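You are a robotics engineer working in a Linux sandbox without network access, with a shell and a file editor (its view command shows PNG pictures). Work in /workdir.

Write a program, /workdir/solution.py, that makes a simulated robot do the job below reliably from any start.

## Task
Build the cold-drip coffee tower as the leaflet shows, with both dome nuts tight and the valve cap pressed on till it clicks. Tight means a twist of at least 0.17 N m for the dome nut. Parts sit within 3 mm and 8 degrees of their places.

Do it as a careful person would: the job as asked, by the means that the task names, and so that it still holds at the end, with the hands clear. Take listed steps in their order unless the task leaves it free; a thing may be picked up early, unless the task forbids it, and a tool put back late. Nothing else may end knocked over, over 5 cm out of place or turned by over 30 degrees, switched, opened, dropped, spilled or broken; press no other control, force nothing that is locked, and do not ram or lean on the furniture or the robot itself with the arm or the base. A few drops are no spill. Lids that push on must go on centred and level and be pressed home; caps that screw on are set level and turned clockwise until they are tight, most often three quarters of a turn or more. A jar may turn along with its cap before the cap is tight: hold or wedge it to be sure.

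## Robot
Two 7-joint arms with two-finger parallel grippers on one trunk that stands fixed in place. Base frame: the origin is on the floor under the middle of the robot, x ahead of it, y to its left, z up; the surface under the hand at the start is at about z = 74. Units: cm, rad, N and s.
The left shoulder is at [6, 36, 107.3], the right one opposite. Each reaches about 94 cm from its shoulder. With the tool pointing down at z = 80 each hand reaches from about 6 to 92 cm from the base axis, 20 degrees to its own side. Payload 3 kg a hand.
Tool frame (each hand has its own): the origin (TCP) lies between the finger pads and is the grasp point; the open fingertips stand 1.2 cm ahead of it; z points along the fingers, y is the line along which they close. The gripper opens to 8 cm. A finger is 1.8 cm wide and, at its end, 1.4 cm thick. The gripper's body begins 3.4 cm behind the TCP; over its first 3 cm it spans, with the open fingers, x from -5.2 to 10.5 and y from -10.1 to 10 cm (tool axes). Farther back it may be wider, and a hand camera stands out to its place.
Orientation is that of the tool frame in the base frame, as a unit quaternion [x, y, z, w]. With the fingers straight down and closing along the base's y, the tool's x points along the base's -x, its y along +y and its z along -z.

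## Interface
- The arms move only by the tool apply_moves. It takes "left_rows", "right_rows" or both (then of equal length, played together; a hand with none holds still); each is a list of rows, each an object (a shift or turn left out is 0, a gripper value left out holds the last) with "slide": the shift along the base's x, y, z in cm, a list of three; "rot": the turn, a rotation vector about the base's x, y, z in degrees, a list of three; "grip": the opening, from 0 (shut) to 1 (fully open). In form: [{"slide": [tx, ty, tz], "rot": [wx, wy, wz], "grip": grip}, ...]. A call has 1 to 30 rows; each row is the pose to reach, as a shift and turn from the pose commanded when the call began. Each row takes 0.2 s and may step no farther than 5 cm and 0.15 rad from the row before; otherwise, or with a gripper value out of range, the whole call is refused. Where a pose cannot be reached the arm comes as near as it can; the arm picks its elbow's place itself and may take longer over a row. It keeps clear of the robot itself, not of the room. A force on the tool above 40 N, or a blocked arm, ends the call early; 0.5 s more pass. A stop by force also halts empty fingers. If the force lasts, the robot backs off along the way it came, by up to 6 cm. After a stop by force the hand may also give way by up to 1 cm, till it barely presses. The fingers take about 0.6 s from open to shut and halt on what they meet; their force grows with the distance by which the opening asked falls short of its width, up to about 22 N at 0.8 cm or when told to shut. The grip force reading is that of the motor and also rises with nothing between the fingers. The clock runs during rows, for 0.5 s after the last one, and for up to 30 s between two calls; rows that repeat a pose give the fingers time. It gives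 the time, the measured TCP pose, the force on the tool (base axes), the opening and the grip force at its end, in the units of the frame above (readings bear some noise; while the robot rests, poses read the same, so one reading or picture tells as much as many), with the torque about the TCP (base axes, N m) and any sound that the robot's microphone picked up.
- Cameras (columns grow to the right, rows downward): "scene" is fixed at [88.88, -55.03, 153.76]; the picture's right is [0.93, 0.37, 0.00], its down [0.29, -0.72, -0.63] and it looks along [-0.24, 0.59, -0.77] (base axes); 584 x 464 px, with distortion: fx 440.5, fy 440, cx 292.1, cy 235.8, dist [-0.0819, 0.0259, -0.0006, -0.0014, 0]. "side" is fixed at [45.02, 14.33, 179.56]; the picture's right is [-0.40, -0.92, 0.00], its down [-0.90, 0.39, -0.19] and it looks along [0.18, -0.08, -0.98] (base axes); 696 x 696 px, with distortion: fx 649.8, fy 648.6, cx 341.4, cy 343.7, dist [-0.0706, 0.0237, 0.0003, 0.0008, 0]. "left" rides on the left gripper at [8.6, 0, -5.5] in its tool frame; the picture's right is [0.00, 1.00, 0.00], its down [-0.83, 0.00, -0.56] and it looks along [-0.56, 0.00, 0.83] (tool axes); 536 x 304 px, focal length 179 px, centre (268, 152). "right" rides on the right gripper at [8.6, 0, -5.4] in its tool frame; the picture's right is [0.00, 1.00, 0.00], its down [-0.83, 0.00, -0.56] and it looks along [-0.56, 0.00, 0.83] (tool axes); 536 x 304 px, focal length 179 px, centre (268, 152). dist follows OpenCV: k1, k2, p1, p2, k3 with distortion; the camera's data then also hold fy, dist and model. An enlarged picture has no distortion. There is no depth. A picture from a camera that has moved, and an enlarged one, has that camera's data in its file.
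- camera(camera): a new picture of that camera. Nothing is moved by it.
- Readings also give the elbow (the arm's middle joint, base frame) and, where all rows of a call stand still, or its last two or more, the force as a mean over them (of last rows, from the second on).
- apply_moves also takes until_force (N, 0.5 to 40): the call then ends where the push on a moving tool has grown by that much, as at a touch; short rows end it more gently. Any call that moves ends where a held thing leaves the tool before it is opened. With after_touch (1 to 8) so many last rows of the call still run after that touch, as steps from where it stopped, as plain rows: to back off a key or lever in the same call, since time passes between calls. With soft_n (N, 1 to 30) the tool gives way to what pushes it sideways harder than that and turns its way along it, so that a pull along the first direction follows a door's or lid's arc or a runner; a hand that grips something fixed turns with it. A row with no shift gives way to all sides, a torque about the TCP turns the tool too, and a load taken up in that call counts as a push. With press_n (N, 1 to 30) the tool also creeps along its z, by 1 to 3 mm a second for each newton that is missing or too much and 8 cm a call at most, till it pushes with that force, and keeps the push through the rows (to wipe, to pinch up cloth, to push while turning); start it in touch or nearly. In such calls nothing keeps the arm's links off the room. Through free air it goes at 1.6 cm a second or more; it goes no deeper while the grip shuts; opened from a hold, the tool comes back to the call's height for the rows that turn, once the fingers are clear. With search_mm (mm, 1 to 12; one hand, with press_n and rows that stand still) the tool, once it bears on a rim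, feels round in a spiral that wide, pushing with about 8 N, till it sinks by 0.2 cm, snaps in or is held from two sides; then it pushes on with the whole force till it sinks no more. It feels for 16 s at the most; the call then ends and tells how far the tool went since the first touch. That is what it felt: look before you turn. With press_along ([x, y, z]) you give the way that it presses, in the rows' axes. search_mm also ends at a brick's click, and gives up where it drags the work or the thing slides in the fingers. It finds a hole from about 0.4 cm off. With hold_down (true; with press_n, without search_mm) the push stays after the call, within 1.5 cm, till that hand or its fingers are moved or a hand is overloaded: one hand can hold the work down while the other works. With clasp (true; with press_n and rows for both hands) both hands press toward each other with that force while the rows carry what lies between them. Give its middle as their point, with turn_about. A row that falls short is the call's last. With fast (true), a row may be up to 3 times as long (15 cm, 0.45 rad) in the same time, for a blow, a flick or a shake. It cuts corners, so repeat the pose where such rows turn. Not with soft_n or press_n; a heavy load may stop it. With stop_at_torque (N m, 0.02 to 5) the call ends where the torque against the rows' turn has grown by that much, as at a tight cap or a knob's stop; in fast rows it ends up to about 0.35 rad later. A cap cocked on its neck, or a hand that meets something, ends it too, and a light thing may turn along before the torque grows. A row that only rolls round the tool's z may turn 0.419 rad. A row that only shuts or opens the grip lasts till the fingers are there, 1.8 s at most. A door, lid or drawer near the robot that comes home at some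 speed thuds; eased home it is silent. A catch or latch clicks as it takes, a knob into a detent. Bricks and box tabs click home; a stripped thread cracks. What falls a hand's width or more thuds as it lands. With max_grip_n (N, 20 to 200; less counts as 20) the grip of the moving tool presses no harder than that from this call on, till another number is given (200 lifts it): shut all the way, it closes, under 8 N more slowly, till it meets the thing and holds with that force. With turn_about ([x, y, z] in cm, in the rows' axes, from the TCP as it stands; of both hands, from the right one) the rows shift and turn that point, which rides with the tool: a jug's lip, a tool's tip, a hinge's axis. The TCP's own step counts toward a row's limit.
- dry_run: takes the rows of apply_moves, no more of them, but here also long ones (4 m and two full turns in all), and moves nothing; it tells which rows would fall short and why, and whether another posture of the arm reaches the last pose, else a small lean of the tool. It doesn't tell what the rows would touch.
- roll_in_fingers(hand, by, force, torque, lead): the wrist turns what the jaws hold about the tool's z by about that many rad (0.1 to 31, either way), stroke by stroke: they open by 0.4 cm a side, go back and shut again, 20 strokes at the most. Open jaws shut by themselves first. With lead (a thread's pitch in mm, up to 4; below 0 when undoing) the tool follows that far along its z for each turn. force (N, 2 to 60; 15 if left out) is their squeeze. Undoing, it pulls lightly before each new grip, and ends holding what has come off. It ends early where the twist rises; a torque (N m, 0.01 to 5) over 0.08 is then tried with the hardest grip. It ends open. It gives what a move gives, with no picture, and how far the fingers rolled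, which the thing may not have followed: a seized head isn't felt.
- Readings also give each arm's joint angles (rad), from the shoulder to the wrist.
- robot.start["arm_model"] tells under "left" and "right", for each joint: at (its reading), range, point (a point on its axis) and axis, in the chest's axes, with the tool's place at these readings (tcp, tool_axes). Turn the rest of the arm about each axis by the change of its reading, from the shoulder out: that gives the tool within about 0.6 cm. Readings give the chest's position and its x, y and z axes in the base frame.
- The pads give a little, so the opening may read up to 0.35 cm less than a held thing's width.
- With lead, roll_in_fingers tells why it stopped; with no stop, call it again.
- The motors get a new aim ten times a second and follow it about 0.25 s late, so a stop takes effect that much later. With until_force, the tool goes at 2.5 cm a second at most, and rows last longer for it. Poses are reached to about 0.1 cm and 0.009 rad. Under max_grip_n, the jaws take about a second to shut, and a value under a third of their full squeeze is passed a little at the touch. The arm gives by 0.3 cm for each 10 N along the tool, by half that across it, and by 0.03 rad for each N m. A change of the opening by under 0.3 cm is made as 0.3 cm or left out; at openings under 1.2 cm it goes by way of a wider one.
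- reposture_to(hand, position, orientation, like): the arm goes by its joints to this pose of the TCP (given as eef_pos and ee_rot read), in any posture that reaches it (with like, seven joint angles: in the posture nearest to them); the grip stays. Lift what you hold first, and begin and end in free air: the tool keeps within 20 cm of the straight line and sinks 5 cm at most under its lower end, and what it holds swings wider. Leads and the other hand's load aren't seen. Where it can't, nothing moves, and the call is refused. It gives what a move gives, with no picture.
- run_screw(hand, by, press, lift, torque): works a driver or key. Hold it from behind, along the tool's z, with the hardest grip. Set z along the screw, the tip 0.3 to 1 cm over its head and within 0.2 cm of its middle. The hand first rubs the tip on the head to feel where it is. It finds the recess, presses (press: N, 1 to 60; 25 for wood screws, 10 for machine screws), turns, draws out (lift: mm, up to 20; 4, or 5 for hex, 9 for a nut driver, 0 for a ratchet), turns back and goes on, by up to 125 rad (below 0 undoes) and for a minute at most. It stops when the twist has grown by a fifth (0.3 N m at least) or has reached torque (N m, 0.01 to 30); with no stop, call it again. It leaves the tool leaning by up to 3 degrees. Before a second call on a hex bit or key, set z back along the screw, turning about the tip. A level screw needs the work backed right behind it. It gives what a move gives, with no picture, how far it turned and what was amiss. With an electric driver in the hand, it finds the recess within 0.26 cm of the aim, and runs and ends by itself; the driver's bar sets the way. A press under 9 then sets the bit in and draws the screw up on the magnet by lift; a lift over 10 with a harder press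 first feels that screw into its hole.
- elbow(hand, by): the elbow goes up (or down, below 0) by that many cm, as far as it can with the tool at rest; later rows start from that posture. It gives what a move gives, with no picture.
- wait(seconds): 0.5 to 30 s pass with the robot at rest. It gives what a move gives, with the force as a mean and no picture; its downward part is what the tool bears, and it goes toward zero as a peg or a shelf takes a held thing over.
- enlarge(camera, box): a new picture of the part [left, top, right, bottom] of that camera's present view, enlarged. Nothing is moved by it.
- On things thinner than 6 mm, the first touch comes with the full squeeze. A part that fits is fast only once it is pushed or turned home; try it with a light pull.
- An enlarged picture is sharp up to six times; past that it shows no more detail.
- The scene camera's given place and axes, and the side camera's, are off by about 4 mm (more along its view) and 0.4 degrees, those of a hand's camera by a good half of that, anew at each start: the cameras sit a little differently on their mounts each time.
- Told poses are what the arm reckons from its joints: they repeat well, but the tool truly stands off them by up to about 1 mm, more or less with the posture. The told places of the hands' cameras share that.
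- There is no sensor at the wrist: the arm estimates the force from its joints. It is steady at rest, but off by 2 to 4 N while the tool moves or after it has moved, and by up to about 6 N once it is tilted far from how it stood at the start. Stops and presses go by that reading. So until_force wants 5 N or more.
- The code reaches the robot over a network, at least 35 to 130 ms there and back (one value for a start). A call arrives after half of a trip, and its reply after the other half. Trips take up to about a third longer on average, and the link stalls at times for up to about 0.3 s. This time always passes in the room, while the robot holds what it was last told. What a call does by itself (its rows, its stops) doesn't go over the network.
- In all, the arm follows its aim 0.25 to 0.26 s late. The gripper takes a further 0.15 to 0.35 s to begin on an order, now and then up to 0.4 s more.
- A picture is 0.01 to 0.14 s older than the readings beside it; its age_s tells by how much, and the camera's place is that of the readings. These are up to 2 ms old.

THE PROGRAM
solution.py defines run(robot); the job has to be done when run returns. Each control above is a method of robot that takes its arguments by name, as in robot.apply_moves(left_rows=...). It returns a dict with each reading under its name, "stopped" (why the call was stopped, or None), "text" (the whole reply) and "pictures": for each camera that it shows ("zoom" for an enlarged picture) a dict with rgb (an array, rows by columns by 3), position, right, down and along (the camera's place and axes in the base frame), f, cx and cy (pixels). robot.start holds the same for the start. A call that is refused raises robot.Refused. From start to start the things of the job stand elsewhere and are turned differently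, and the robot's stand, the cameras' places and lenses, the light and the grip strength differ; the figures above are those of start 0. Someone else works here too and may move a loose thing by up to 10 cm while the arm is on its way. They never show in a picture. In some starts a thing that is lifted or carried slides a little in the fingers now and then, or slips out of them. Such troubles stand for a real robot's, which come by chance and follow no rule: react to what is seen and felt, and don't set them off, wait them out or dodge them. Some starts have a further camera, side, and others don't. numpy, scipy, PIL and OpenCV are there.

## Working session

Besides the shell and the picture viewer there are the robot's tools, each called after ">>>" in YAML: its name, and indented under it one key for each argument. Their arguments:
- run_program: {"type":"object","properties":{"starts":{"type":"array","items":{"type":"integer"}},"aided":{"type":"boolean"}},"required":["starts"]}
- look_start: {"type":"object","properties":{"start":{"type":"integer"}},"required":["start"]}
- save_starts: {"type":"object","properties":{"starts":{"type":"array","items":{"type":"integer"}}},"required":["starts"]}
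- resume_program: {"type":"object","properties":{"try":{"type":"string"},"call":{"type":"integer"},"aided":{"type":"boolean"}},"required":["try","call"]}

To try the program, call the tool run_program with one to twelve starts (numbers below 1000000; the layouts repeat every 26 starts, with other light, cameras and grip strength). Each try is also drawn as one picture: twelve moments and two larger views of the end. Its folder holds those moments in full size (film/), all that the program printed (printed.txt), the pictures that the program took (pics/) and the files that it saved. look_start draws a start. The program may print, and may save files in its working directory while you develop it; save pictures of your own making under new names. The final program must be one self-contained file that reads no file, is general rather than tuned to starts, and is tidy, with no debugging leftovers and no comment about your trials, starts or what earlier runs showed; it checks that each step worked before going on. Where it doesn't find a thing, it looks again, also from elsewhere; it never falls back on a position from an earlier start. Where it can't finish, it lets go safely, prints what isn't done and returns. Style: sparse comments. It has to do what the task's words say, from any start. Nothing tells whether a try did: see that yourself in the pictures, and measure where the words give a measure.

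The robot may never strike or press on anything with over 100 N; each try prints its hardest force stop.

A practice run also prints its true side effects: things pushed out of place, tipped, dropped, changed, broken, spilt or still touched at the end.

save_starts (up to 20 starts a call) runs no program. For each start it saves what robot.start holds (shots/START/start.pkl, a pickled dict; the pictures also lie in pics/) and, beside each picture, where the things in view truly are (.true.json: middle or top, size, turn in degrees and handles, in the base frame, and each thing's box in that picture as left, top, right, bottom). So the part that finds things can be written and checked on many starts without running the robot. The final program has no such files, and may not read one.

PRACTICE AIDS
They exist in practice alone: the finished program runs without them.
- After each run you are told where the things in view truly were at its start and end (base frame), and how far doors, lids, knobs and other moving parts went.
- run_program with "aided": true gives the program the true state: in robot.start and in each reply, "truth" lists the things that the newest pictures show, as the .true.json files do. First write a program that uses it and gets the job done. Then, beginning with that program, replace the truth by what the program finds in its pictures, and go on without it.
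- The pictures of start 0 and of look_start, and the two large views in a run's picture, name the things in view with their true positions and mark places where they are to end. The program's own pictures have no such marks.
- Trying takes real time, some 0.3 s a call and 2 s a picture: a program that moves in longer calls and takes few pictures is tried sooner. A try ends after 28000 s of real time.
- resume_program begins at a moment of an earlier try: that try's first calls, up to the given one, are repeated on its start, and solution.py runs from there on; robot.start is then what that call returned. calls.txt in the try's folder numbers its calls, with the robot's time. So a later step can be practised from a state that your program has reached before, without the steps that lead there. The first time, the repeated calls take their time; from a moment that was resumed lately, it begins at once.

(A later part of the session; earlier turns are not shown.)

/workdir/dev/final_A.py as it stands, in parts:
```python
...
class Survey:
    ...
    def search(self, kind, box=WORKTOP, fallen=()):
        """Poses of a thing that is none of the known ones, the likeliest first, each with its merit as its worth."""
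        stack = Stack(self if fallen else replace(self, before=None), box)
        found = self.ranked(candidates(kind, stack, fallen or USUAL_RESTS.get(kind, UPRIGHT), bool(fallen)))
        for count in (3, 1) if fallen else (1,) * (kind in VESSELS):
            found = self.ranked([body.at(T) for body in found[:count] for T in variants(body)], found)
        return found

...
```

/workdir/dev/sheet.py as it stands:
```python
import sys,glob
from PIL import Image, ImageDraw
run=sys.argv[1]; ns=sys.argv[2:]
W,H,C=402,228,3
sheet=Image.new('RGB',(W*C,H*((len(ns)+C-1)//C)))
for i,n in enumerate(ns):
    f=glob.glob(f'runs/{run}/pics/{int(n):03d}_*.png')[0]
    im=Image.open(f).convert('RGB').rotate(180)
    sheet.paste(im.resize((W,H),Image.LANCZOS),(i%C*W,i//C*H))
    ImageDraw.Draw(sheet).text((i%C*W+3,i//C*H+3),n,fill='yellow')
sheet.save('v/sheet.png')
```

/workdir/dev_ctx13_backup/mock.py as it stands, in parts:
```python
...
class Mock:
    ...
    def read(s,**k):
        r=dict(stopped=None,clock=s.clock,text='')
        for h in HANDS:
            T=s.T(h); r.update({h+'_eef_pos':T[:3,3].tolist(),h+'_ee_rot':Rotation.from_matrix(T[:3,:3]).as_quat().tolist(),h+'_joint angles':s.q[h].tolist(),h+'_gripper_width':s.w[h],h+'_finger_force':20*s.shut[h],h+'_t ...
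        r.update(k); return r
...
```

View /workdir/v/a.png

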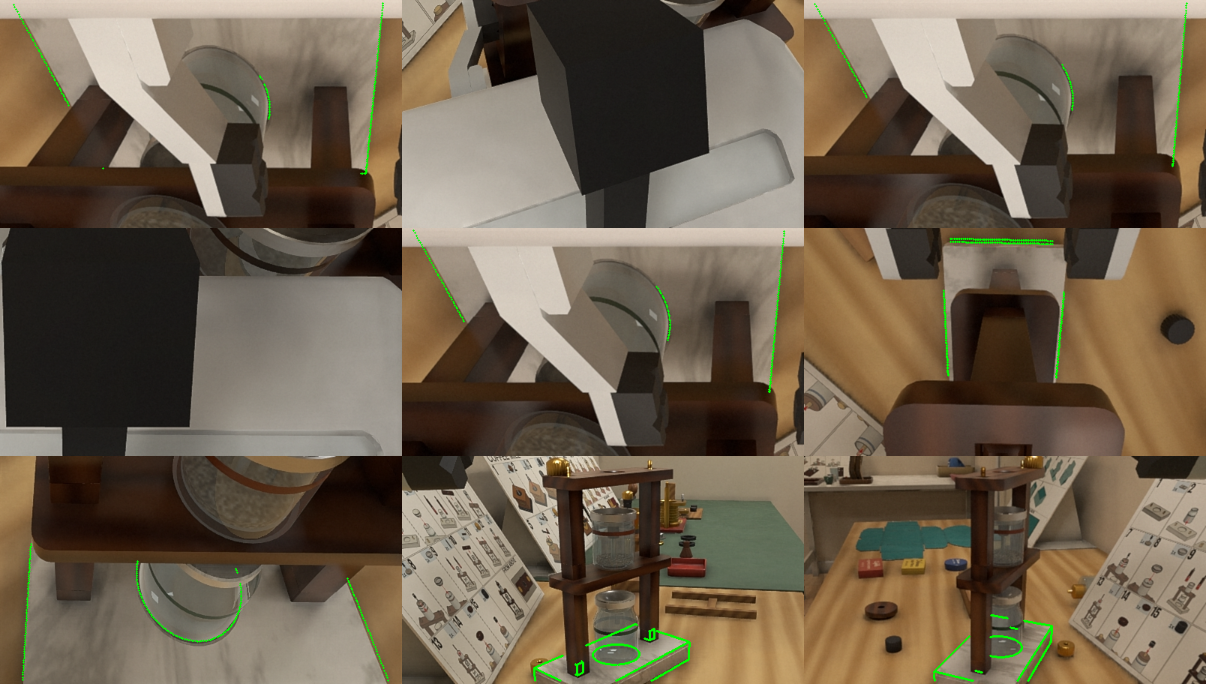

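```bash
cd /workdir; cat dev/hooks.py | head -120; cat dev/seg.sh; cat dev/nuts.py | head -40
```

```text
# ======================= development hooks
import pickle as _pk, time as _tm, sys as _sys, traceback as _tb
np.set_printoptions(precision=2, suppress=True, linewidth=200)
_L = dict(calls=0, rig=None, fits=[], truth={}, t0=_tm.time(), quiet=0, states=[])
_NAMES={'tower base':'base','coffee flask':'flask','flask funnel':'funnel','tower shelf':'shelf','brew glass':'glass','filter disc':'filter','drip sieve':'sieve','dome nut':'nut','water tank':'tank','valve needle':'needle','tank lid':'lid','valve cap':'cap'}
class _Stop(BaseException): pass
def _log(*a):
    r = _L['rig']; print('[%d %.0fs]' % (_L['calls'], r.now.get('clock', 0) if r else 0), *a)
def _wrap(owner, name):
    def deco(f):
        old = globals()[name] if owner is None else getattr(owner, name)
        new = lambda *a, **k: f(old, *a, **k)
        globals().__setitem__(name, new) if owner is None else setattr(owner, name, new)
    return deco
def _err(body, view=None):
    T = [t for t in (getattr(view, 'truth', None) or []) if _NAMES.get(t['name'], t['name']) == body.kind]
    if not T: return ''
    t = min(T, key=lambda t: np.linalg.norm(body.centre - t['centre']))
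    if np.linalg.norm(body.centre - t['centre']) > 6: return ''
    return 'ERR %s tilt %.1f/%d' % (body.centre - t['centre'], angle(body.T[:3, 2], Z), t['tilt']) + ('' if body.kind in ROUND else ' yaw %.1f' % ((yaw_of(body.T) - t['yaw'] + 45) % 90 - 45))
@_wrap(Rig, 'call')
def _(old, self, name, **k):
    _L['rig'] = self; _L['calls'] += 1
    r = old(self, name, **k)
    if 'pictures' in r and r['pictures']:
        for p in r['pictures'].values(): p['no'] = _L['calls']; p['truth'] = r.get('truth')
    extra = [l[:160] for l in r.get('text', '').split('\n') if not l.startswith(('left_', 'right_', 'chest', 'clock', 'left joints', 'right joints', 'stops so far', 'hardest press'))]
    if name in ('apply_moves', 'reposture_to') and extra and not (len(extra) == 1 and 'asked' in extra[0]): _log('  ', name, extra)
    if name in ('apply_moves', 'reposture_to') and 'b' in _L:
        for h in HANDS:
            if h + '_rows' in k or k.get('hand') == h:
                c, rad = self.arms[h].balls(self.joints(h)[None]); G = [(float(Scene([b]).clearance(c, rad)[0]), b.kind) for b in _L['b'].bodies()]
                if G and min(G)[0] < -0.2: _log('    ARM', h, min(G), Scene([]).clearance(c, rad))
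    return r
@_wrap(Rig, 'view')
def _(old, self, hand, picture):
    v = old(self, hand, picture); v.no, v.truth, v.mount, v.hand = picture.get('no'), picture.get('truth'), self.mounts[hand], hand
    return v
@_wrap(None, 'hand_body')
def _(old, *a):
    b = old(*a); b.args = a; return b
@_wrap(None, 'fit')
def _(old, body, views, others, motions, reach=.25):
    bodies = [body]; before = [body.T.copy()]; s = old(body, views, others, motions, reach)
    if 0 < len(views) <= 2 and not _L['quiet'] and all(v.no for v in views):
        v = views[0]; _L['last'] = s
        _L['fits'].append(dict(no=v.no, views=[(v.no, v.mount, [b.args for b in v.screens], v.hand) for v in views], kind=bodies[0].kind, before=before[0], after=bodies[0].T.copy(), share=s, others=[(b.kind, b.T) for b in others], motions=motions, reach=reach, by=_sys._getframe(2).f_code.co_name, truth=v.truth))
        by = _L['fits'][-1]['by']
        if by == 'track_base': _said(by, body, before[0], views, s)
    return s
def _said(by, b, T, views, s):
    _log('    %s %s v%d share %.2f moved %s turn %s' % (by, b.kind, len(views), s, b.centre - b.at(T).centre, np.degrees(difference(T, b.T)[1])), _err(b, views[0]))
@_wrap(None, 'best_fit')
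def _(old, body, guesses, views, others, motions, reach, *h):
    T, n = body.T.copy(), len(_L['fits']); s = old(body, guesses, views, others, motions, reach, *h); by = _sys._getframe(2).f_code.co_name
    F = _L['fits'][n:]; _L['shares'] = [int(100 * f['share']) for f in F]
    _L['fits'][n:] = [dict(f, by=by) for f in F if np.allclose(f['after'], body.T)][:1]
    if by != 'track_held': _said(by, body, T, views, s)
    else: _L.setdefault('held', []).append((_L['shares'][:1], int(100 * s), len(guesses)))
    return s
@_wrap(None, 'refit')
def _(old, body, views, others, rough=1.):
    c = body.centre; m = old(body, views, others, rough)
    if len(views) <= 2 and not _L['quiet']: _log('    refit %s v%d merit %.2f share %.2f moved %s' % (body.kind, len(views), m, _L.get('last', 0), body.centre - c), _err(body, views[0]))
    elif _sys._getframe(2).f_code.co_name == 'recheck': _log('    recheck %s merit %.2f moved %s' % (body.kind, m, body.centre - c))
    return m
@_wrap(Survey, 'search')
def _(old, self, kind, *a, **k):
    _L['quiet'] += 1; F = old(self, kind, *a, **k); _L['quiet'] -= 1
    _log('    search', kind, 'fallen' * (len(a) > 1), [(round(float(b.worth), 2), b.centre.round(1).tolist(), int(angle(b.T[:3, 2], Z))) for b in F[:2]]); return F
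@_wrap(None, 'calibrate')
def _(old, base, views, others):
    m, q = old(base, views, others); _log('calibrated n', len(views), 'q %.2f' % q, m[:3, 3], np.degrees(rotvec(m[:3, :3])), base.centre); return m, q
@_wrap(World, 'track_held')
def _(old, self, hand, views):
    part, h0 = self.held[hand]; _L['held'] = []
    try: old(self, hand, views)
    finally:
        h = self.held[hand][1]; R = self.rig.tool(hand)[:3, :3]; a, b = inverse(h0), inverse(h); p = inverse(h0) @ pose(h0[:3, 3])
        _log('    held %s shares %s slid(tool) %s swung %s w %.2f' % (part.kind, _L['held'], carry(b, h0[:3, 3]), np.degrees(difference(a, b)[1]), self.rig.width(hand)), 'v%d' % len(views), _err(part, views[0]))
@_wrap(Rig, 'feel')
def _(old, self, hand, T, force, step=.3):
    s = old(self, hand, T, force, step); _log('    feel %g met %s left %s F %s' % (force, s, self.tool(hand)[:3, 3] - T[:3, 3], self.now[hand + '_wrist_force'])); return s
@_wrap(Builder, 'seat_of')
def _(old, self, step, end):
    T = old(self, step, end)
    if _INJECT and _sys._getframe(2).f_code.co_name == 'aim':
        _L[step] = _L.get(step, 0) + 1
        if _L[step] == 2: T = shifted(T, spin(Z, 77 * step) @ X * _INJECT)
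    return T
@_wrap(Rig, 'feel_round')
def _(old, self, hand):
    T = self.tool(hand); old(self, hand); _log('    round moved', difference(T, self.tool(hand))[0], 'F', self.now[hand + '_wrist_force'])
@_wrap(Builder, 'pick')
def _(old, self, part, way):
    _log('  pick', part.kind, part.centre, 'tilt %d' % angle(part.T[:3, 2], Z), way.hand, 'cost %.1f lean %d/%d hold %s' % (way.cost, angle((part.T @ way.hold)[:3, 2], -Z), angle((way.end @ way.hold)[:3, 2], -Z), way.hold[:3, 3]), 'to', way.end[:3, 3]); return old(self, part, way)
@_wrap(Builder, 'prospects')
def _(old, self):
    r = old(self); _log('awkward', [(p.kind, round(float(c), 1)) for p, g, c in r if c > 6]); return r
def _dump(self):
    body = lambda b: (b.kind, b.T)
    _L['states'].append(dict(call=_L['calls'], tower=list(map(body, self.tower)), loose=list(map(body, self.loose)), fixtures=list(map(body, self.fixtures)), missing=[b.kind for b in self.missing], area=self.area.tolist(), mounts=dict(self.rig.mounts), clutter=self.clutter, start={k: _L['start'][k] for k in ('arm_model', 'chest position', 'chest axes')}))
@_wrap(Builder, 'do_step')
def _(old, self, step):
    _log('STEP', step, STEPS[step][0], 'real %.0f' % (_tm.time() - _L['t0'])); _dump(self)
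    if step >= _STOP_AT: raise _Stop('stop')
    return old(self, step)
@_wrap(Builder, 'free_turn')
def _(old, *a):
    r = old(*a); _log('    free turn', a[-1], r, 'grip', a[0].rig.now[a[1] + '_finger_force']); return r
@_wrap(Rig, 'play')
def _(old, self, paths, opening=None, **o):
    T0 = self.tool(next(iter(paths))); r = old(self, paths, opening, **o)
    if _sys._getframe(2).f_code.co_name == 'sweep' and opening is None:
        h = next(iter(paths)); n = self.now
        _log('    stroke', r, '%d of %d' % (np.degrees(np.linalg.norm(difference(T0, self.tool(h))[1])), np.degrees(np.linalg.norm(difference(T0, paths[h][-1])[1]))), 'z %.2f w %.2f' % (n[h + '_eef_pos'][2], self.width(h)), 'F', n[h + '_wrist_force'], 'Tz', n[h + '_torque'][2], 'helper F', n[other(h) + '_wrist_force'], 'Tz', n[other(h) + '_torque'][2])
    return r
@_wrap(Trouble, '__init__')
# seg.sh RUN FROM TO [width]
awk -v a=$2 -v b=$3 '{ if (match($0,/^\[[0-9]+/)) n=substr($0,2,RLENGTH-1)+0; if (n>=a && n<=b) print }' runs/$1/printed.txt | grep -v -E "\['hardest press" | grep -v -E 'recheck|search rest|^Trouble|^ *$|track_base' | sed -E 's/ [0-9]+s\]/]/; s/ +/ /g; s/\[ /[/g; s/, /,/g' | cut -c1-${4:-170}
import re,glob,sys
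for f in sorted(sum((glob.glob('/workdir/runs/%s_*/printed.txt'%r) for r in sys.argv[1:]),[])):
    G=[]
    for l in open(f):
        if 'free turn -1' in l: G.append([])
        m=re.search(r'stroke (\w+) (\d+) of (\d+) z (\S+) w \S+ F \[(.*?)\] Tz (\S+)',l)
        if m and G: G[-1].append((m[1][0],int(m[2]),int(m[3]),float(m[4]),m[6]))
    for g in G:
        if g: print(f.split('/')[3],len(g),'turns %.1f'%(sum(x[1] for x in g)/360),'of',g[-1][2],'dz %.2f'%(g[-1][3]-g[0][3]),' '.join('%s%d(%s)'%(x[0],x[1],x[4]) for x in g[-5:]))
```

```bash
cd /workdir && cat dev/p4_find.py
```

```text
# ---------------------------------------------------------------- finding things

CELL = 0.4
WORKTOP = (34, 106, -56, 58)
# The ways in which things are first looked for: roll, pitch and height over the table.
UPRIGHT = ((0, 0, 0),)
VESSEL_RESTS = ((0, 0, 0.4), (0, 55, 0), (0, 90, 0))
POST_RESTS = ((0, 0, 0), (0, 0, 1.0), (0, 0, 2.8))
USUAL_RESTS = {'glass': VESSEL_RESTS, 'tank': VESSEL_RESTS, 'lower post': POST_RESTS, 'upper post': POST_RESTS,
               'leaflet': ((0, -60, 0),), 'shelf': ((0, 0, 0), (0, 0, 1.4), (0, 8, 0), (20, 0, 0))}
# The pitches at which round and long parts can lie on the bare table.
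LYING = {'glass': (55, 90), 'tank': (55, 90), 'needle': (88,), 'filter': (0, 112),
         'lower post': (0, 90), 'upper post': (0, 90)}
# The least merit with which a thing counts as found, where that is not the usual.
FAIR_MERIT = {'base': 0.45, 'shelf': 0.5, 'rest': 0.5, 'holder': 0.5, 'glass': 0.55, 'nut': 0.8, 'cap': 0.8}


class Stack:
    """What several views show on level planes over a part of the table: materials and edges,
    less those that were there from the start."""
    MARGIN = 80

    def __init__(self, survey, box):
        self.views, self.covers, self.cache = survey.views, [view.cover(survey.known) for view in survey.views], {}
        self.corner = np.array([box[0], box[2]], float)
        self.shape = int((box[1] - box[0]) / CELL), int((box[3] - box[2]) / CELL)
        self.before = survey.before and Stack(Survey(survey.before.views, survey.before.known + survey.known), box)

    def level(self, view, image, z, outside=0):
        plane = view.T[:3, :3].T @ np.array([CELL * Y, CELL * X, np.r_[self.corner, z] - view.eye]).T
        to_pixels = np.vstack([view.f * plane[:2] + np.outer(view.centre, plane[2]), plane[2]])
        return cv2.warpPerspective(image, to_pixels, self.shape[::-1], borderValue=outside,
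                                   flags=cv2.WARP_INVERSE_MAP | cv2.INTER_LINEAR)

    def layer(self, tone, z):
        if (tone, z) not in self.cache:
            total, count = 0, np.zeros(self.shape, np.float32)
            for view, cover in zip(self.views, self.covers):
                seen = cv2.erode(np.uint8(self.level(view, cover, z, 999) < z - 0.1), None)
                if tone == 'edge':
                    down, across = np.gradient(self.level(view, view.smooth(2.0), z) / LEVELS, axis=(0, 1))
                    value = np.sum(np.square(down + 1j * across), 2)
                    value /= np.abs(value) + 0.07 ** 2
                else:
                    value = self.level(view, view.tone(tone), z) / np.float32(255)
                total, count = total + value * seen, count + seen
            self.cache[tone, z] = np.pad(total / np.maximum(count, 1.2), self.MARGIN)
            if self.before:
                self.cache[tone, z] -= self.before.layer(tone, z)
                self.before.cache.clear()
        return self.cache[tone, z]

    def match(self, T, marks):
        """For every shift over the table, how well all that marks a thing shows."""
        total = 0
        for tone, share, points, weights in marks:
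            if tone == 'edge':
                weights = np.square(weights @ T[:2, :3].T @ (1, -1j)) / len(weights)
            score = 0
            for (x, y, z), weight in zip(carry(T, points).tolist(), weights.tolist()):
                i, j = self.MARGIN + round(x / CELL), self.MARGIN + round(y / CELL)
                score += weight * self.layer(tone, round(2 * z) / 2)[i:i + self.shape[0], j:j + self.shape[1]]
            total += share * np.sqrt(np.maximum(score.real, 0))
        return np.square(total / sum(mark[1] for mark in marks))


def marks_of(kind):
    """A thing's upper edges, and points just inside and outside it that should and should not have its colour."""
    marks = []
    for s in SHAPES[kind]:
        if s.tone and s.edges:
            share = np.sqrt((s.a + s.b) * max(s.z1 - s.z0, 2.0)).item()
            xy, normal = (part[::2 if s.r == s.a else 1] for part in s.rim(2.0))
            zs = np.arange(s.z1 - min(0.25, (s.z1 - s.z0) / 2), s.z0, -2.5)
            inset = 0.05 if s.tone in RINGS else min(0.45, 0.6 * s.a)
            points = np.array([[*p, z] for offset in (-inset, 0.8) for p in xy + offset * normal for z in zs])
            marks.append((s.tone, share, points, np.repeat([2, -2], len(points) // 2) / len(points)))
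            if s.a > 2 and not s.clear:
                xy, normal = np.hstack([rim.rim(2.0) for rim in (s,) + s.holes])
                marks.append(('edge', 2 * share, np.insert(xy, 2, s.z1, 1), np.insert(normal, 2, 0, 1)))
    total = sum(share for _, share, _, _ in marks)
    return [(tone, share / total, points, weights) for tone, share, points, weights in marks]


def marks_from_above(body):
    """The same for a thing in any pose, from the edges that it shows from above."""
    points, out, tones, outline = body.edges(body.centre + 99 * Z, 0.8)
    points, out, stride = carry(inverse(body.T), points), unit(out * (1, 1, 0)) @ body.T[:3, :3], len(points) // 40 + 1
    marks = [('edge', 1.0, points[::stride], out[::stride])]
    for tone in sorted(set(tones[outline]) - {''}):
        k = np.flatnonzero(outline & (tones == tone))[::stride]
        pairs = np.vstack([points[k] + way * out[k] for way in (-0.4, 0.6)])
        marks.append((tone, len(k) * stride / outline.sum(), pairs, np.repeat([1, -1], len(k)) / len(k)))
    return marks


def resting(kind, rest, yaw):
    """The thing at rest on the table, with its middle over the origin."""
    roll, pitch, lift = rest
    body = Body(kind, pose(R=spin(Z, yaw) @ spin(Y, pitch) @ spin(X, roll)))
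    lowest = min(body.hull(s)[:, 2].min() for s in body.solids if s.tone)
    return body.at(shifted(body.T, np.r_[-body.centre[:2], TABLE + lift - lowest]))


def fallen_rests(kind):
    """The ways in which a thing may lie after a fall: on the table, on other things or against them."""
    if kind == 'shelf':
        return list(product((0, 12, 25, 50, 90), (0, 8, -8, 17, -17), (0, 1.4, 2.8)))
    pitches = np.linspace(1, 179, 19 if Body(kind).height > 10 else 9)
    return list(product((0,), pitches, (0, 1.0, 2.0, 3.2)))


def candidates(kind, stack, rests, fallen):
    found, long = [], Body(kind).height > 10
    for rest in rests:
        if kind == 'leaflet':
            yaws = np.arange(-24, 25, 3)
        elif kind in ROUND:
            yaws = np.arange(0, 360, 8 if long else 15) if 5 < rest[1] < 175 else [0]
        else:
            yaws = np.arange(0, 360 if any(rest[:2]) or 'rack' in kind else 180, 6)
        level = resting(kind, rest, 0)
        poses, marks = pose(R=spin(Z, yaws)) @ level.T, marks_of(kind)
        if fallen and not level.solids[-1].clear:
            marks = marks_from_above(level) + (marks if long and rest[1] < 45 else [])
        scores = np.array([stack.match(T, marks) for T in poses])
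        best = scores.max(0)
        for i, j in np.argwhere((best == cv2.dilate(best, np.ones((9, 9)))) & (best > 0.06)):
            spot = np.r_[stack.corner + CELL * np.array([i, j]), 0]
            found.append((best[i, j], shifted(poses[scores[:, i, j].argmax()], spot)))
    found.sort(key=lambda pair: -pair[0])
    chosen = []
    for score, T in found[:400]:
        near = [body for body in chosen if np.linalg.norm((body.centre - Body(kind, T).centre)[:2]) < 2.5]
        if score > 0.4 * found[0][0] and len(near) < 8 and len(chosen) < (40 if fallen else 7):
            chosen.append(Body(kind, T))
    return chosen


def freedom(body, rough=1.0):
    """The motions that a thing on the table may need, to come from a guess to its true pose."""
    along, square = body.T[:3, 2], body.kind not in ROUND
    tilt, level = angle(along, Z), unit(np.cross(along, Z) + 1e-6 * X)
    if body.kind == 'shelf':
        turns, rise = [5 * Z, 6 * body.T[:3, 0], 3 * body.T[:3, 1]], 0.6
    elif tilt < 0.01 or body.kind == 'leaflet':
        turns, rise = [(1.5 if 'post' in body.kind else 4) * Z] * square, 0.4 * (body.kind in VESSELS)
    else:
        turns, rise = [4 * level, 8 * Z if 20 < tilt < 160 else 4 * np.cross(level, along)] + [8 * along] * square, 0.3
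    return motions_at(body.centre, rough * np.array(turns), rough * np.array([0.5 * X, 0.5 * Y, rise * Z]))


def merit(body, views, others):
    """How well the pictures bear the body out, by its edges and its colours: about 1 where it truly is."""
    edges, colours, ring = [], [], [0.0]
    for view in views:
        scale = view.scale(body.centre)
        _, uv, normal, tones, outline = view.edges(body, others, 0.3)
        slopes = view.slopes(uv, normal, 8, 1.4 if scale > 25 else 0.9)
        edges += list(nearest_edges(slopes, np.zeros(len(uv)), np.full(len(uv), max(0.07 * scale, 1.0)))[1])
        for tone in set(tones) - {''}:
            if tone in RINGS:
                ring.append(np.mean(sample(view.tone(tone), (uv - 0.2 * scale * normal)[tones == tone])) / 255)
            else:
                inside, outside = (sample(view.tone(tone), uv + way * scale * normal) / 255 for way in (-0.3, 0.3))
                colours += list((inside - outside)[outline & (tones == tone)])
    if not colours:
        return 0.0
    seen = min(1.0, len(edges) / len(body.edges(views[0].eye, 0.3)[0]))
    ringed = min(1.0, 0.3 + 3 * max(ring)) if body.ringed else 1.0
    return seen * ringed * (np.mean(edges) + 0.7 * np.mean(colours))


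def grounded(body, others):
    """The pose of a tilted part, laid on the table where it nearly lies so and touches nothing else."""
    T, tilt = body.T, angle(body.T[:3, 2], Z)
    if body.kind == 'shelf':
        T = turned(T, spin(T[:3, 0], 180 * (tilt > 90)), body.centre)
    elif tilt > 0.01 and body.kind in GRIPS:
        pitch = min(LYING.get(body.kind, (0, 90, 180)), key=lambda pitch: abs(pitch - tilt))
        points = body.skin()
        if abs(pitch - tilt) < (14 if body.radius > 2 else 35) and points[:, 2].min() < TABLE + 0.7 and all(
                other.distance(points).min() > 0.3 for other in others):
            T = turned(T, spin(unit(np.cross(Z, T[:3, 2])), pitch - tilt), body.centre)
            roll = np.degrees(np.arctan2(T[2, 1], T[2, 0])) * (pitch == 90 and body.kind not in ROUND)
            T = shifted(T @ pose(R=spin(Z, (roll + 45) % 90 - 45)), -Z)
    return shifted(T, max(TABLE - body.at(T).skin()[:, 2].min(), 0) * Z * (body.kind in GRIPS))


def nearest_views(body, views):
    return sorted((view for view in views if view.shows(view.project(body.centre), -20 * body.radius)),
                  key=lambda view: np.linalg.norm(view.eye - body.centre))[:4]


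def refit(body, views, others, rough=1.0):
    """Fits a thing on the table to the nearest views that show it, and gives its merit."""
    near = nearest_views(body, views)
    for reach in (0.5, 0.3):
        fit(body, near, others, freedom(body, rough), reach)
    worth = merit(body, [view for view in near if not view.slack.any()], others)
    body.T = grounded(body, others)
    return worth


def turned_over(body):
    return turned(body.T, spin(body.T[:3, 0], 180), body.centre)


def is_mistaken(body, view, others):
    """Whether a close view shows a flat part to lie the other way up than thought."""
    facing, (radius, depth) = angle(body.T[:3, 2], view.eye - body.centre), UNDERSIDES[body.kind]
    above, below = [body.at(T) for T in (body.T, turned_over(body))][::1 if facing < 90 else -1]
    for reach in (0.5, 0.2):
        shares = [fit(seen, [view], others, motions_at(body.centre, shifts=[0.35 * X, 0.35 * Y]), reach)
                  for seen in (above, below)]
    circle = Body('circle', below.T, (disc(radius, depth, depth + 0.01, '', 'b'),))
    underside = fit(circle, [view], others, motions_at(body.centre, shifts=0.07 * np.eye(3)), 0.12)
    underside += 0.45 * (shares[1] - shares[0])
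    in_sight = abs(facing - 90) > 20 and len(view.edges(circle, others, 0.2)[0]) > 8
    return in_sight and (underside > 0.55 if facing < 90 else underside < 0.44)


def is_borne(body, others):
    """Whether the table and the other things could keep the body as it lies."""
    points = body.skin()
    gaps = np.min([points[:, 2] - TABLE] + [0.7 * other.distance(points) for other in others], 0)
    feet = np.float32(points[gaps < 0.35, :2])
    if not len(feet) or gaps.min() <= -0.4:
        return False
    return cv2.pointPolygonTest(cv2.convexHull(feet), body.centre[:2], True) > -1.2


def variants(body):
    """Poses that look much like this one."""
    along, level = body.T[:3, 2], unit(np.cross(body.T[:3, 2], Z) + 1e-6 * X)
    if body.kind == 'shelf':
        return [shifted(turned(body.T, spin(body.T[:3, 0], roll), body.centre), rise * Z)
                for roll in (0, 15, -15, 40, -40, 70, -70) for rise in (0, 1.2, -1.2)]
    if body.radius < 2:
        return [shifted(resting(body.kind, (0, pitch, 0), yaw).T, body.centre * (1, 1, 0) + lift * Z)
                for lift in (0, max(body.centre[2] - TABLE - 1.1, 0))
                for pitch, yaw in [(0, 0), *product((90,), range(0, 360, 30))]]
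    slides = (0, 0.1, -0.1, 0.2, -0.2) + (0.5, -0.5) * (body.kind == 'needle')
    return [shifted(turned(body.T, spin(level, flip) @ spin(along, roll), body.centre), slide * body.height * along)
            for flip, slide, roll in product((0, 180) if along[2] < 0.7 else (0,), slides,
                                             (0,) if body.kind in ROUND else (0, 30, -30))]


def truer_pose(body, worth, views, others):
    """Another pose for a small or flat part, if close views show that it does not lie as was thought."""
    rivals = [body.at(T) for T in variants(body)] if body.radius < 2 and worth < 1.2 else []
    worths = [refit(rival, views, others) for rival in rivals]
    if rivals and max(worths) > worth + 0.2:
        return rivals[np.argmax(worths)].T
    return turned_over(body) if body.kind in UNDERSIDES and is_mistaken(body, views[0], others) else None


def tipped(T, leans):
    """An upright part's pose, and the same tipped to all sides by these angles, each with the number of sides."""
    return [turned(T, spin(spin(Z, way) @ X, lean), carry(T, 1.5 * Z))
            for lean, ways in ((0, 1),) + leans for way in np.arange(ways) * 360 / ways]


def leanings(body):
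    """The poses into which a part may tip in its seat: only the needle has much play."""
    upright = pose(body.T[:3, 3] + 1.5 * (body.T[:3, 2] - Z))
    return tipped(upright, ((3.3, 6), (6.5, 10))) if body.kind == 'needle' else []


def lodgings(place):
    """The poses other than the right one in which a part may come to rest when it drops onto its seat."""
    if place.kind == 'needle':
        return [pose(carry(place.T, R @ (tip, 0, 1.7)), R @ spin(Y, lean)) for R in spin(Z, np.arange(0, 360, 20))
                for tip, lean in ((1.2, 9), (0, 19), (-1.2, 28), (-2.5, 35))]
    rises = np.arange(0.7, GRIPS[place.kind].depth + 0.5, 0.7)
    return [shifted(T, rise * Z) for rise in rises for T in tipped(place.T, ((9, 6), (20, 8)))]


@dataclass
class Survey:
    """Views of the whole table with the things that are known in them, the same from the start,
    and the things that a close look has shown not to be where they seemed."""
    views: list
    known: list
    before: 'Survey' = None
    phantoms: list = ()

    def shows(self, body):
        return merit(body, nearest_views(body, self.views), self.known)

    def distrust(self, body):
        return 0.15 * sum(old.kind == body.kind and together(old, body, 3.0) for old in self.phantoms)

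    def judge(self, body):
        """Fits a guess and gives its merit, less where it is unlikely to lie so or is mimicked by the background."""
        worth = refit(body, self.views, self.known)
        if any(other.distance(body.centre) < min(0.3, body.width - 0.9) for other in self.known):
            return 0.0
        if body.kind not in GRIPS or worth < 0.4:
            return worth
        on_rest = body.kind == 'shelf' and body.T[2, 2] > 0.9 and body.centre[2] < TABLE + 2.6
        worth -= 0.2 * (not on_rest and not is_borne(body, self.known)) + 0.12 * (body.T[2, 2] < -0.7)
        lengthwise = 2 * body.radius * body.T[:3, 0 if body.kind == 'shelf' else 2]
        if body.radius > 5 and abs(lengthwise[2]) < 5:
            worth -= max(0.3, *(self.shows(body.at(shifted(body.T, way * lengthwise))) for way in (1, -1))) - 0.3
        if self.before and not any(old.kind == body.kind and together(old, body, 2.0) for old in self.before.known):
            worth -= 1.5 * max(self.before.shows(body) - 0.25, 0)
        return worth - self.distrust(body)

    def ranked(self, bodies, found=()):
        for body in bodies:
            body.worth = self.judge(body)
        return sorted([*found, *bodies], key=lambda body: -body.worth)

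    def search(self, kind, box=WORKTOP, fallen=()):
        """Poses of a thing that is none of the known ones, the likeliest first, each with its merit as its worth."""
        stack = Stack(self if fallen else replace(self, before=None), box)
        found = self.ranked(candidates(kind, stack, fallen or USUAL_RESTS.get(kind, UPRIGHT), bool(fallen)))
        for count in (3, 1) if fallen else (1,) * (kind in VESSELS):
            found = self.ranked([body.at(T) for body in found[:count] for T in variants(body)], found)
        return found

    def lodged(self, place):
        """The likeliest pose of a part that has dropped onto its place: in the seat, askew, or lying beside it."""
        right, askew = ([place.at(T) for T in poses] for poses in ([place.T] + leanings(place), lodgings(place)))
        for body in right + askew:
            body.worth = refit(body, self.views, self.known, 0.6) - self.distrust(body)
        (x, y), floor = place.centre[:2], place.T[2, 3] - TABLE
        if floor > 5 and all(body.worth < 0.9 for body in right + askew):
            rests = [(roll, pitch, floor + lift) for roll, pitch, lift in fallen_rests(place.kind)]
            askew += self.search(place.kind, (x - 9, x + 9, y - 9, y + 9), rests)
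        for body in askew:
            body.worth -= 0.12
        return max(right + askew, key=lambda body: body.worth)

    def locate(self, lost):
        """Looks for a thing as things usually lie, where it was last, fallen near there, and fallen anywhere."""
        fair, boxes = FAIR_MERIT.get(lost.kind, 0.62), [(WORKTOP, 0.15)]
        found = [(body.worth, body) for body in self.search(lost.kind)[:1]]
        if lost.T is not None:
            poses = [lost.T] + tipped(lost.origin, ((7, 6), (15, 12), (24, 18)) * (lost.height > 10))
            found += [(body.worth, body) for body in self.ranked([lost.at(T) for T in poses])]
            x, y = lost.centre[:2]
            boxes.insert(0, ((x - 18, x + 18, y - 18, y + 18), 0.45))
        for box, enough in boxes if lost.kind in GRIPS else ():
            if all(body.worth < fair + enough for _, body in found):
                found += [(body.worth - 0.1, body) for body in self.search(lost.kind, box, fallen_rests(lost.kind))[:1]]
        return max((pair for pair in found if pair[1].worth > fair), key=lambda pair: pair[0], default=(0, None))[1]


def clutter_map(views, known):
    """For each cell of the table, the distance to the nearest thing on it that is not known."""
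    stack, inner = Stack(Survey(views, []), WORKTOP), slice(Stack.MARGIN, -Stack.MARGIN)
    cells = np.insert(stack.corner + CELL * np.moveaxis(np.indices(stack.shape), 0, -1), 2, TABLE + 0.5, -1)
    marked = (stack.layer('table', TABLE + 0.5) < 0.15) | (np.abs(stack.layer('edge', TABLE + 1.5)) > 0.55)
    marked = marked[inner, inner].copy()
    for body in known:
        if body.kind != 'shelf':
            marked &= body.distance(cells) > 1.5 + 0.25 * body.height
    marked = cv2.morphologyEx(np.uint8(marked), cv2.MORPH_OPEN, np.ones((2, 2)))
    return CELL * cv2.distanceTransform(1 - marked, cv2.DIST_L2, 3)
```

```bash
cd /workdir && cat > dev/t32.py <<'E'
import re,glob,sys,collections
D=collections.defaultdict(list)
for f in sorted(sum((glob.glob('/workdir/runs/%s_*/printed.txt'%r) for r in ('024','025','026','027','028','029','030','031','032','033','034','035','036','037')),[])):
    step=None
    L=open(f).read().split('\n')
    for i,l in enumerate(L):
        m=re.search(r'STEP (\d+) (\w+)',l)
        if m: step=m[2]
        m=re.search(r'feel 8 met (\w+) left \[(.*?)\]',l)
        if m and step in('nut','cap'):
            z=float(m[2].split()[2])-0.8
            nxt=' '.join(L[i+1:i+30])
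            tag=('R' if 'round moved' in L[i+1]+L[i+2] else '')+('!' if 'TROUBLE' in ' '.join(L[i+1:i+8]) else '')+('' if m[1]=='True' else 'F')
            D[step].append((round(z,2),tag,f.split('/')[3][:3]+'/'+f.split('start')[1].split('/')[0]))
for k,v in D.items():
    v.sort(); print(k,len(v),' '.join(f'{z}{t}' for z,t,_ in v)); print([x for x in v if x[1] or x[0]>0.8 or x[0]<0.3])
E
python3 dev/t32.py | cut -c1-1500; grep -h "round moved" runs/02[4-9]_*/printed.txt runs/03[0-7]_*/printed.txt | head -20
python3 - <<'E'
import re,glob
# errors of the post estimate during nut aims
E=[]
for f in sorted(glob.glob('/workdir/runs/027_*/printed.txt')+glob.glob('/workdir/runs/037_*/printed.txt')):
    step=None
    for l in open(f):
        m=re.search(r'STEP (\d+) (\w+)',l)
        if m: step=m[2]
        m=re.search(r'track_base base v1 share (\S+) moved \[(.*?)\].*ERR \[(.*?)\]',l)
        if m:
            mv=[float(x) for x in m[2].split()]; e=[float(x) for x in m[3].split()]
            if float(m[1])>0.3 and (e[0]**2+e[1]**2)**.5>0.25: print(f.split('/')[3],step,m[1],mv[:2],e[:2])
E
```

```text
nut 91 0.53 0.55 0.56 0.56 0.57 0.57 0.57! 0.59 0.6 0.61 0.61 0.62 0.62 0.62 0.63 0.63 0.63 0.63 0.63 0.64 0.65 0.65 0.65 0.65 0.65 0.65 0.65 0.65 0.65 0.65 0.66 0.66 0.66 0.66 0.66 0.66 0.66 0.66 0.67 0.67 0.67 0.68 0.68 0.68 0.68 0.68 0.69 0.69 0.69 0.69 0.7 0.7 0.7 0.7 0.7 0.7 0.71 0.71 0.71 0.71 0.71 0.71 0.71 0.71 0.71 0.72 0.72 0.72 0.72 0.73 0.73 0.73 0.73 0.73 0.74 0.74 0.75 0.75 0.76 0.76 0.77 0.77 0.77 0.78 0.8 0.83 0.89 0.97 1.11R 1.12R! 1.21R
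[(0.57, '!', '025/65'), (0.83, '', '027/86'), (0.89, '', '033/13'), (0.97, '', '034/113'), (1.11, 'R', '036/113'), (1.12, 'R!', '031/86'), (1.21, 'R', '024/71')]
cap 34 -0.03 -0.01 0.02 0.03 0.03 0.05 0.06 0.07 0.07 0.08 0.08 0.09 0.09 0.1 0.1 0.11 0.11 0.11 0.11 0.12 0.12 0.12 0.14 0.15 0.15 0.18 0.19 0.2 0.2 0.2 0.2 0.21 0.22 0.31
[(-0.03, '', '024/71'), (-0.01, '', '025/56'), (0.02, '', '037/132'), (0.03, '', '025/57'), (0.03, '', '027/64'), (0.05, '', '025/61'), (0.06, '', '025/67'), (0.07, '', '027/52'), (0.07, '', '033/13'), (0.08, '', '034/109'), (0.08, '', '037/149'), (0.09, '', '025/62'), (0.09, '', '037/134'), (0.1, '', '027/84'), (0.1, '', '027/92'), (0.11, '', '025/70'), (0.11, '', '027/79'), (0.11, '', '027/94'), (0.11, '', '037/148'), (0.12, '', '027/86'), (0.12, '', '037/140'), (0.12, '', '037/145'), (0.14, '', '025/59'), (0.15, '', '025/54'), (0.15, '', '034/108'), (0.18, '', '027/81'), (0.19, '', '037/147'), (0.2, '', '033/0'), (0.2, '', '033/15'), (0.2, '', '033/19'), (0.2, '', '037/143'), (0.21, '', '024/63'), (0.22, '', '034/111')]
[273 369s]     round moved [-0.02  0.01 -1.4 ] F [-3.9, -2.7, 7.7]
[275 356s]     round moved [ 0.07 -0.01 -1.27] F [0.1, 2.0, 0.7]
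[712 865s]     round moved [ 0.04  0.01 -0.01] F [-0.4, 1.9, 5.3]
[720 887s]     round moved [0.12 0.   0.  ] F [-0.8, 1.5, 4.5]
[728 909s]     round moved [ 0.   -0.03 -0.01] F [-1.8, 2.5, 4.7]
[736 931s]     round moved [0.08 0.01 0.02] F [-0.4, 1.9, 6.9]
[398 526s]     round moved [-0.12  0.02 -1.5 ] F [0.8, -2.4, 8.2]
[366 443s]     round moved [ 0.01  0.   -1.23] F [0.7, 1.9, 0.0]
[1370 1932s]     round moved [ 0.24  0.01 -0.66] F [0.5, 0.8, 1.8]
[210 291s]     round moved [-0.03 -0.02 -1.38] F [-0.4, 0.3, 7.8]
[443 568s]     round moved [-0.06 -0.03 -1.29] F [-0.2, -1.4, 10.3]
[394 507s]     round moved [ 0.01  0.09 -0.02] F [0.8, -2.2, 8.1]
[402 529s]     round moved [-0.02  0.09 -0.01] F [0.1, -2.0, 6.1]
[410 552s]     round moved [ 0.07  0.1  -0.02] F [0.1, -1.9, 7.9]
[455 612s]     round moved [ 0.02  0.04 -0.02] F [0.2, -3.7, 8.2]
[461 632s]     round moved [ 0.    0.05 -0.02] F [-0.5, -1.2, 11.1]
[469 654s]     round moved [ 0.05  0.1  -0.02] F [0.9, -2.5, 7.0]
[844 1329s]     round moved [ 0.02 -0.03 -1.15] F [1.7, -1.6, 1.3]
[295 377s]     round moved [ 0.04  0.05 -1.33] F [-3.8, -3.4, 9.8]
[184 290s]     round moved [ 0.06 -0.01 -1.39] F [-1.0, -1.3, 7.1]
027_start52 needle 0.74 [-0.07, -0.3] [-0.18, -0.19]
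027_start84 funnel 0.66 [-0.09, 0.27] [-0.14, 0.22]
027_start84 lower 0.64 [0.12, 0.03] [-0.04, 0.29]
027_start84 shelf 0.72 [-0.08, -0.02] [-0.15, 0.27]
027_start84 shelf 0.66 [0.02, -0.02] [-0.13, 0.25]
027_start84 filter 0.93 [-0.11, 0.23] [-0.16, 0.26]
027_start84 upper 0.70 [-0.04, 0.24] [-0.06, 0.31]
027_start84 shelf 0.78 [-0.06, -0.01] [-0.13, 0.3]
027_start84 shelf 0.74 [0.02, -0.02] [-0.11, 0.28]
027_start84 needle 0.62 [-0.02, 0.1] [-0.21, 0.25]
027_start84 lid 0.55 [0.03, 0.23] [-0.13, 0.31]
027_start84 lid 0.72 [0.15, -0.02] [0.02, 0.29]
027_start84 lid 0.72 [-0.02, 0.03] [0.0, 0.32]
027_start84 cap 0.60 [-0.13, -0.02] [-0.13, 0.3]
027_start84 cap 0.66 [0.13, 0.0] [-0.0, 0.3]
027_start84 cap 0.79 [-0.0, -0.01] [-0.01, 0.29]
027_start94 shelf 0.74 [0.16, -0.04] [0.25, 0.08]
027_start94 shelf 0.73 [0.01, -0.02] [0.26, 0.06]
027_start94 glass 0.65 [0.01, 0.0] [0.28, 0.07]
027_start94 upper 0.62 [0.22, -0.04] [0.28, 0.04]
027_start94 needle 0.78 [0.13, -0.0] [0.23, 0.12]
037_start147 lower 0.65 [-0.34, 0.07] [-0.25, 0.06]
```

```bash
cd /workdir && python3 - <<'E'
import re,glob
L=[l.split() for l in open('runs/039_start218/calls.txt')]
out=[];prev=None
for l in L:
    if not l[0].isdigit(): continue
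    n,t,name=int(l[0]),float(l[1]),l[3]
    if t<680: continue
    if name==prev: out[-1][2]+=1
    else: out.append([n,t,1,name])
    prev=name
print(' '.join(f"{n}@{t:.0f}:{name[0]}{c}" for n,t,c,name in out if not (name=='camera' or (name=='enlarge' and c==4)))[:2500])
fs=sorted(glob.glob('runs/039_start218/pics/*.png'),key=lambda f:int(re.findall(r'/(\d+)_',f)[-1]))
ns=[(int(re.findall(r'/(\d+)_',f)[-1]),f[-8:-4]=='zoom') for f in fs]
keep=[];skip=0
for n,z in ns:
    if not z: skip=4; continue
    if skip: skip-=1; continue
    if n>600: keep.append(n)
print(keep)
E
```

```text
567@681:a3 570@687:r1 571@688:a2 583@696:a1 594@699:a1 605@704:a1 616@709:a2 618@712:r1 619@714:a1 620@715:r1 621@746:a4 625@753:e2 627@754:a9 636@764:e2 638@767:a2 640@772:e2 642@774:a1 643@774:e2 645@775:a2 647@778:e2 649@780:a2 651@782:e2 653@783:a4 657@788:e2 659@793:a1 660@793:e2 662@794:a9 671@804:e2 673@808:a2 675@809:e3 678@811:a1 679@811:e2 681@812:a4 685@816:e2 687@818:a2 689@820:e2 691@825:a1 692@826:e2 694@832:a1 695@832:e3 698@834:a2 700@838:e2 702@839:a9 711@849:e2 713@854:a6 719@870:e1 720@876:a1 721@876:e1 722@882:a1 723@882:e1 724@884:a4 728@892:r1 729@920:a2 741@928:a1 752@931:a1 763@936:a1 774@941:a2 776@944:r1 777@946:a1 778@947:r1 779@977:e2 781@986:a4 785@990:e3 788@994:a2 790@996:e2 792@998:a2 794@1005:r1 795@1006:a2 807@1014:a1 818@1018:a1 829@1022:a1 840@1027:a2 842@1030:r1 843@1032:a1 844@1033:r1 845@1060:e2 847@1070:a2 859@1078:a1 870@1081:a1 881@1085:a1 892@1091:a2 894@1094:r1 895@1096:a1 896@1097:r1 897@1127:e2 899@1136:a4 903@1140:e3 906@1145:a2 908@1146:e2 910@1149:a4 924@1164:a1 935@1167:a1 946@1171:a1 957@1176:a2 959@1180:r1 960@1181:a1 961@1211:e2 963@1222:a1 964@1222:e2 966@1224:a2 968@1230:r1 969@1232:a2 981@1240:a1 992@1243:a1 1003@1247:a1 1014@1252:a2 1016@1256:r1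 1017@1257:a1 1018@1258:r1 1019@1285:e2
[601, 667, 668, 678, 679, 682, 683, 685, 686, 689, 690, 693, 694, 699, 700, 703, 704, 714, 715, 718, 719, 720, 722, 723, 728, 729, 732, 733, 735, 736, 738, 739, 740, 744, 745, 755, 756, 763, 765, 768, 825, 826, 832, 833, 834, 837, 838, 892, 894, 945, 947, 952, 953, 954, 957, 958, 1010, 1012, 1014, 1015, 1069, 1071]
```

```bash
cd /workdir && python3 dev/sheet.py 039_start218 735 736 738 739 740 744 745 755 756 763 765 768 825 826 832 833 834 838
```

```text
(no output)
```

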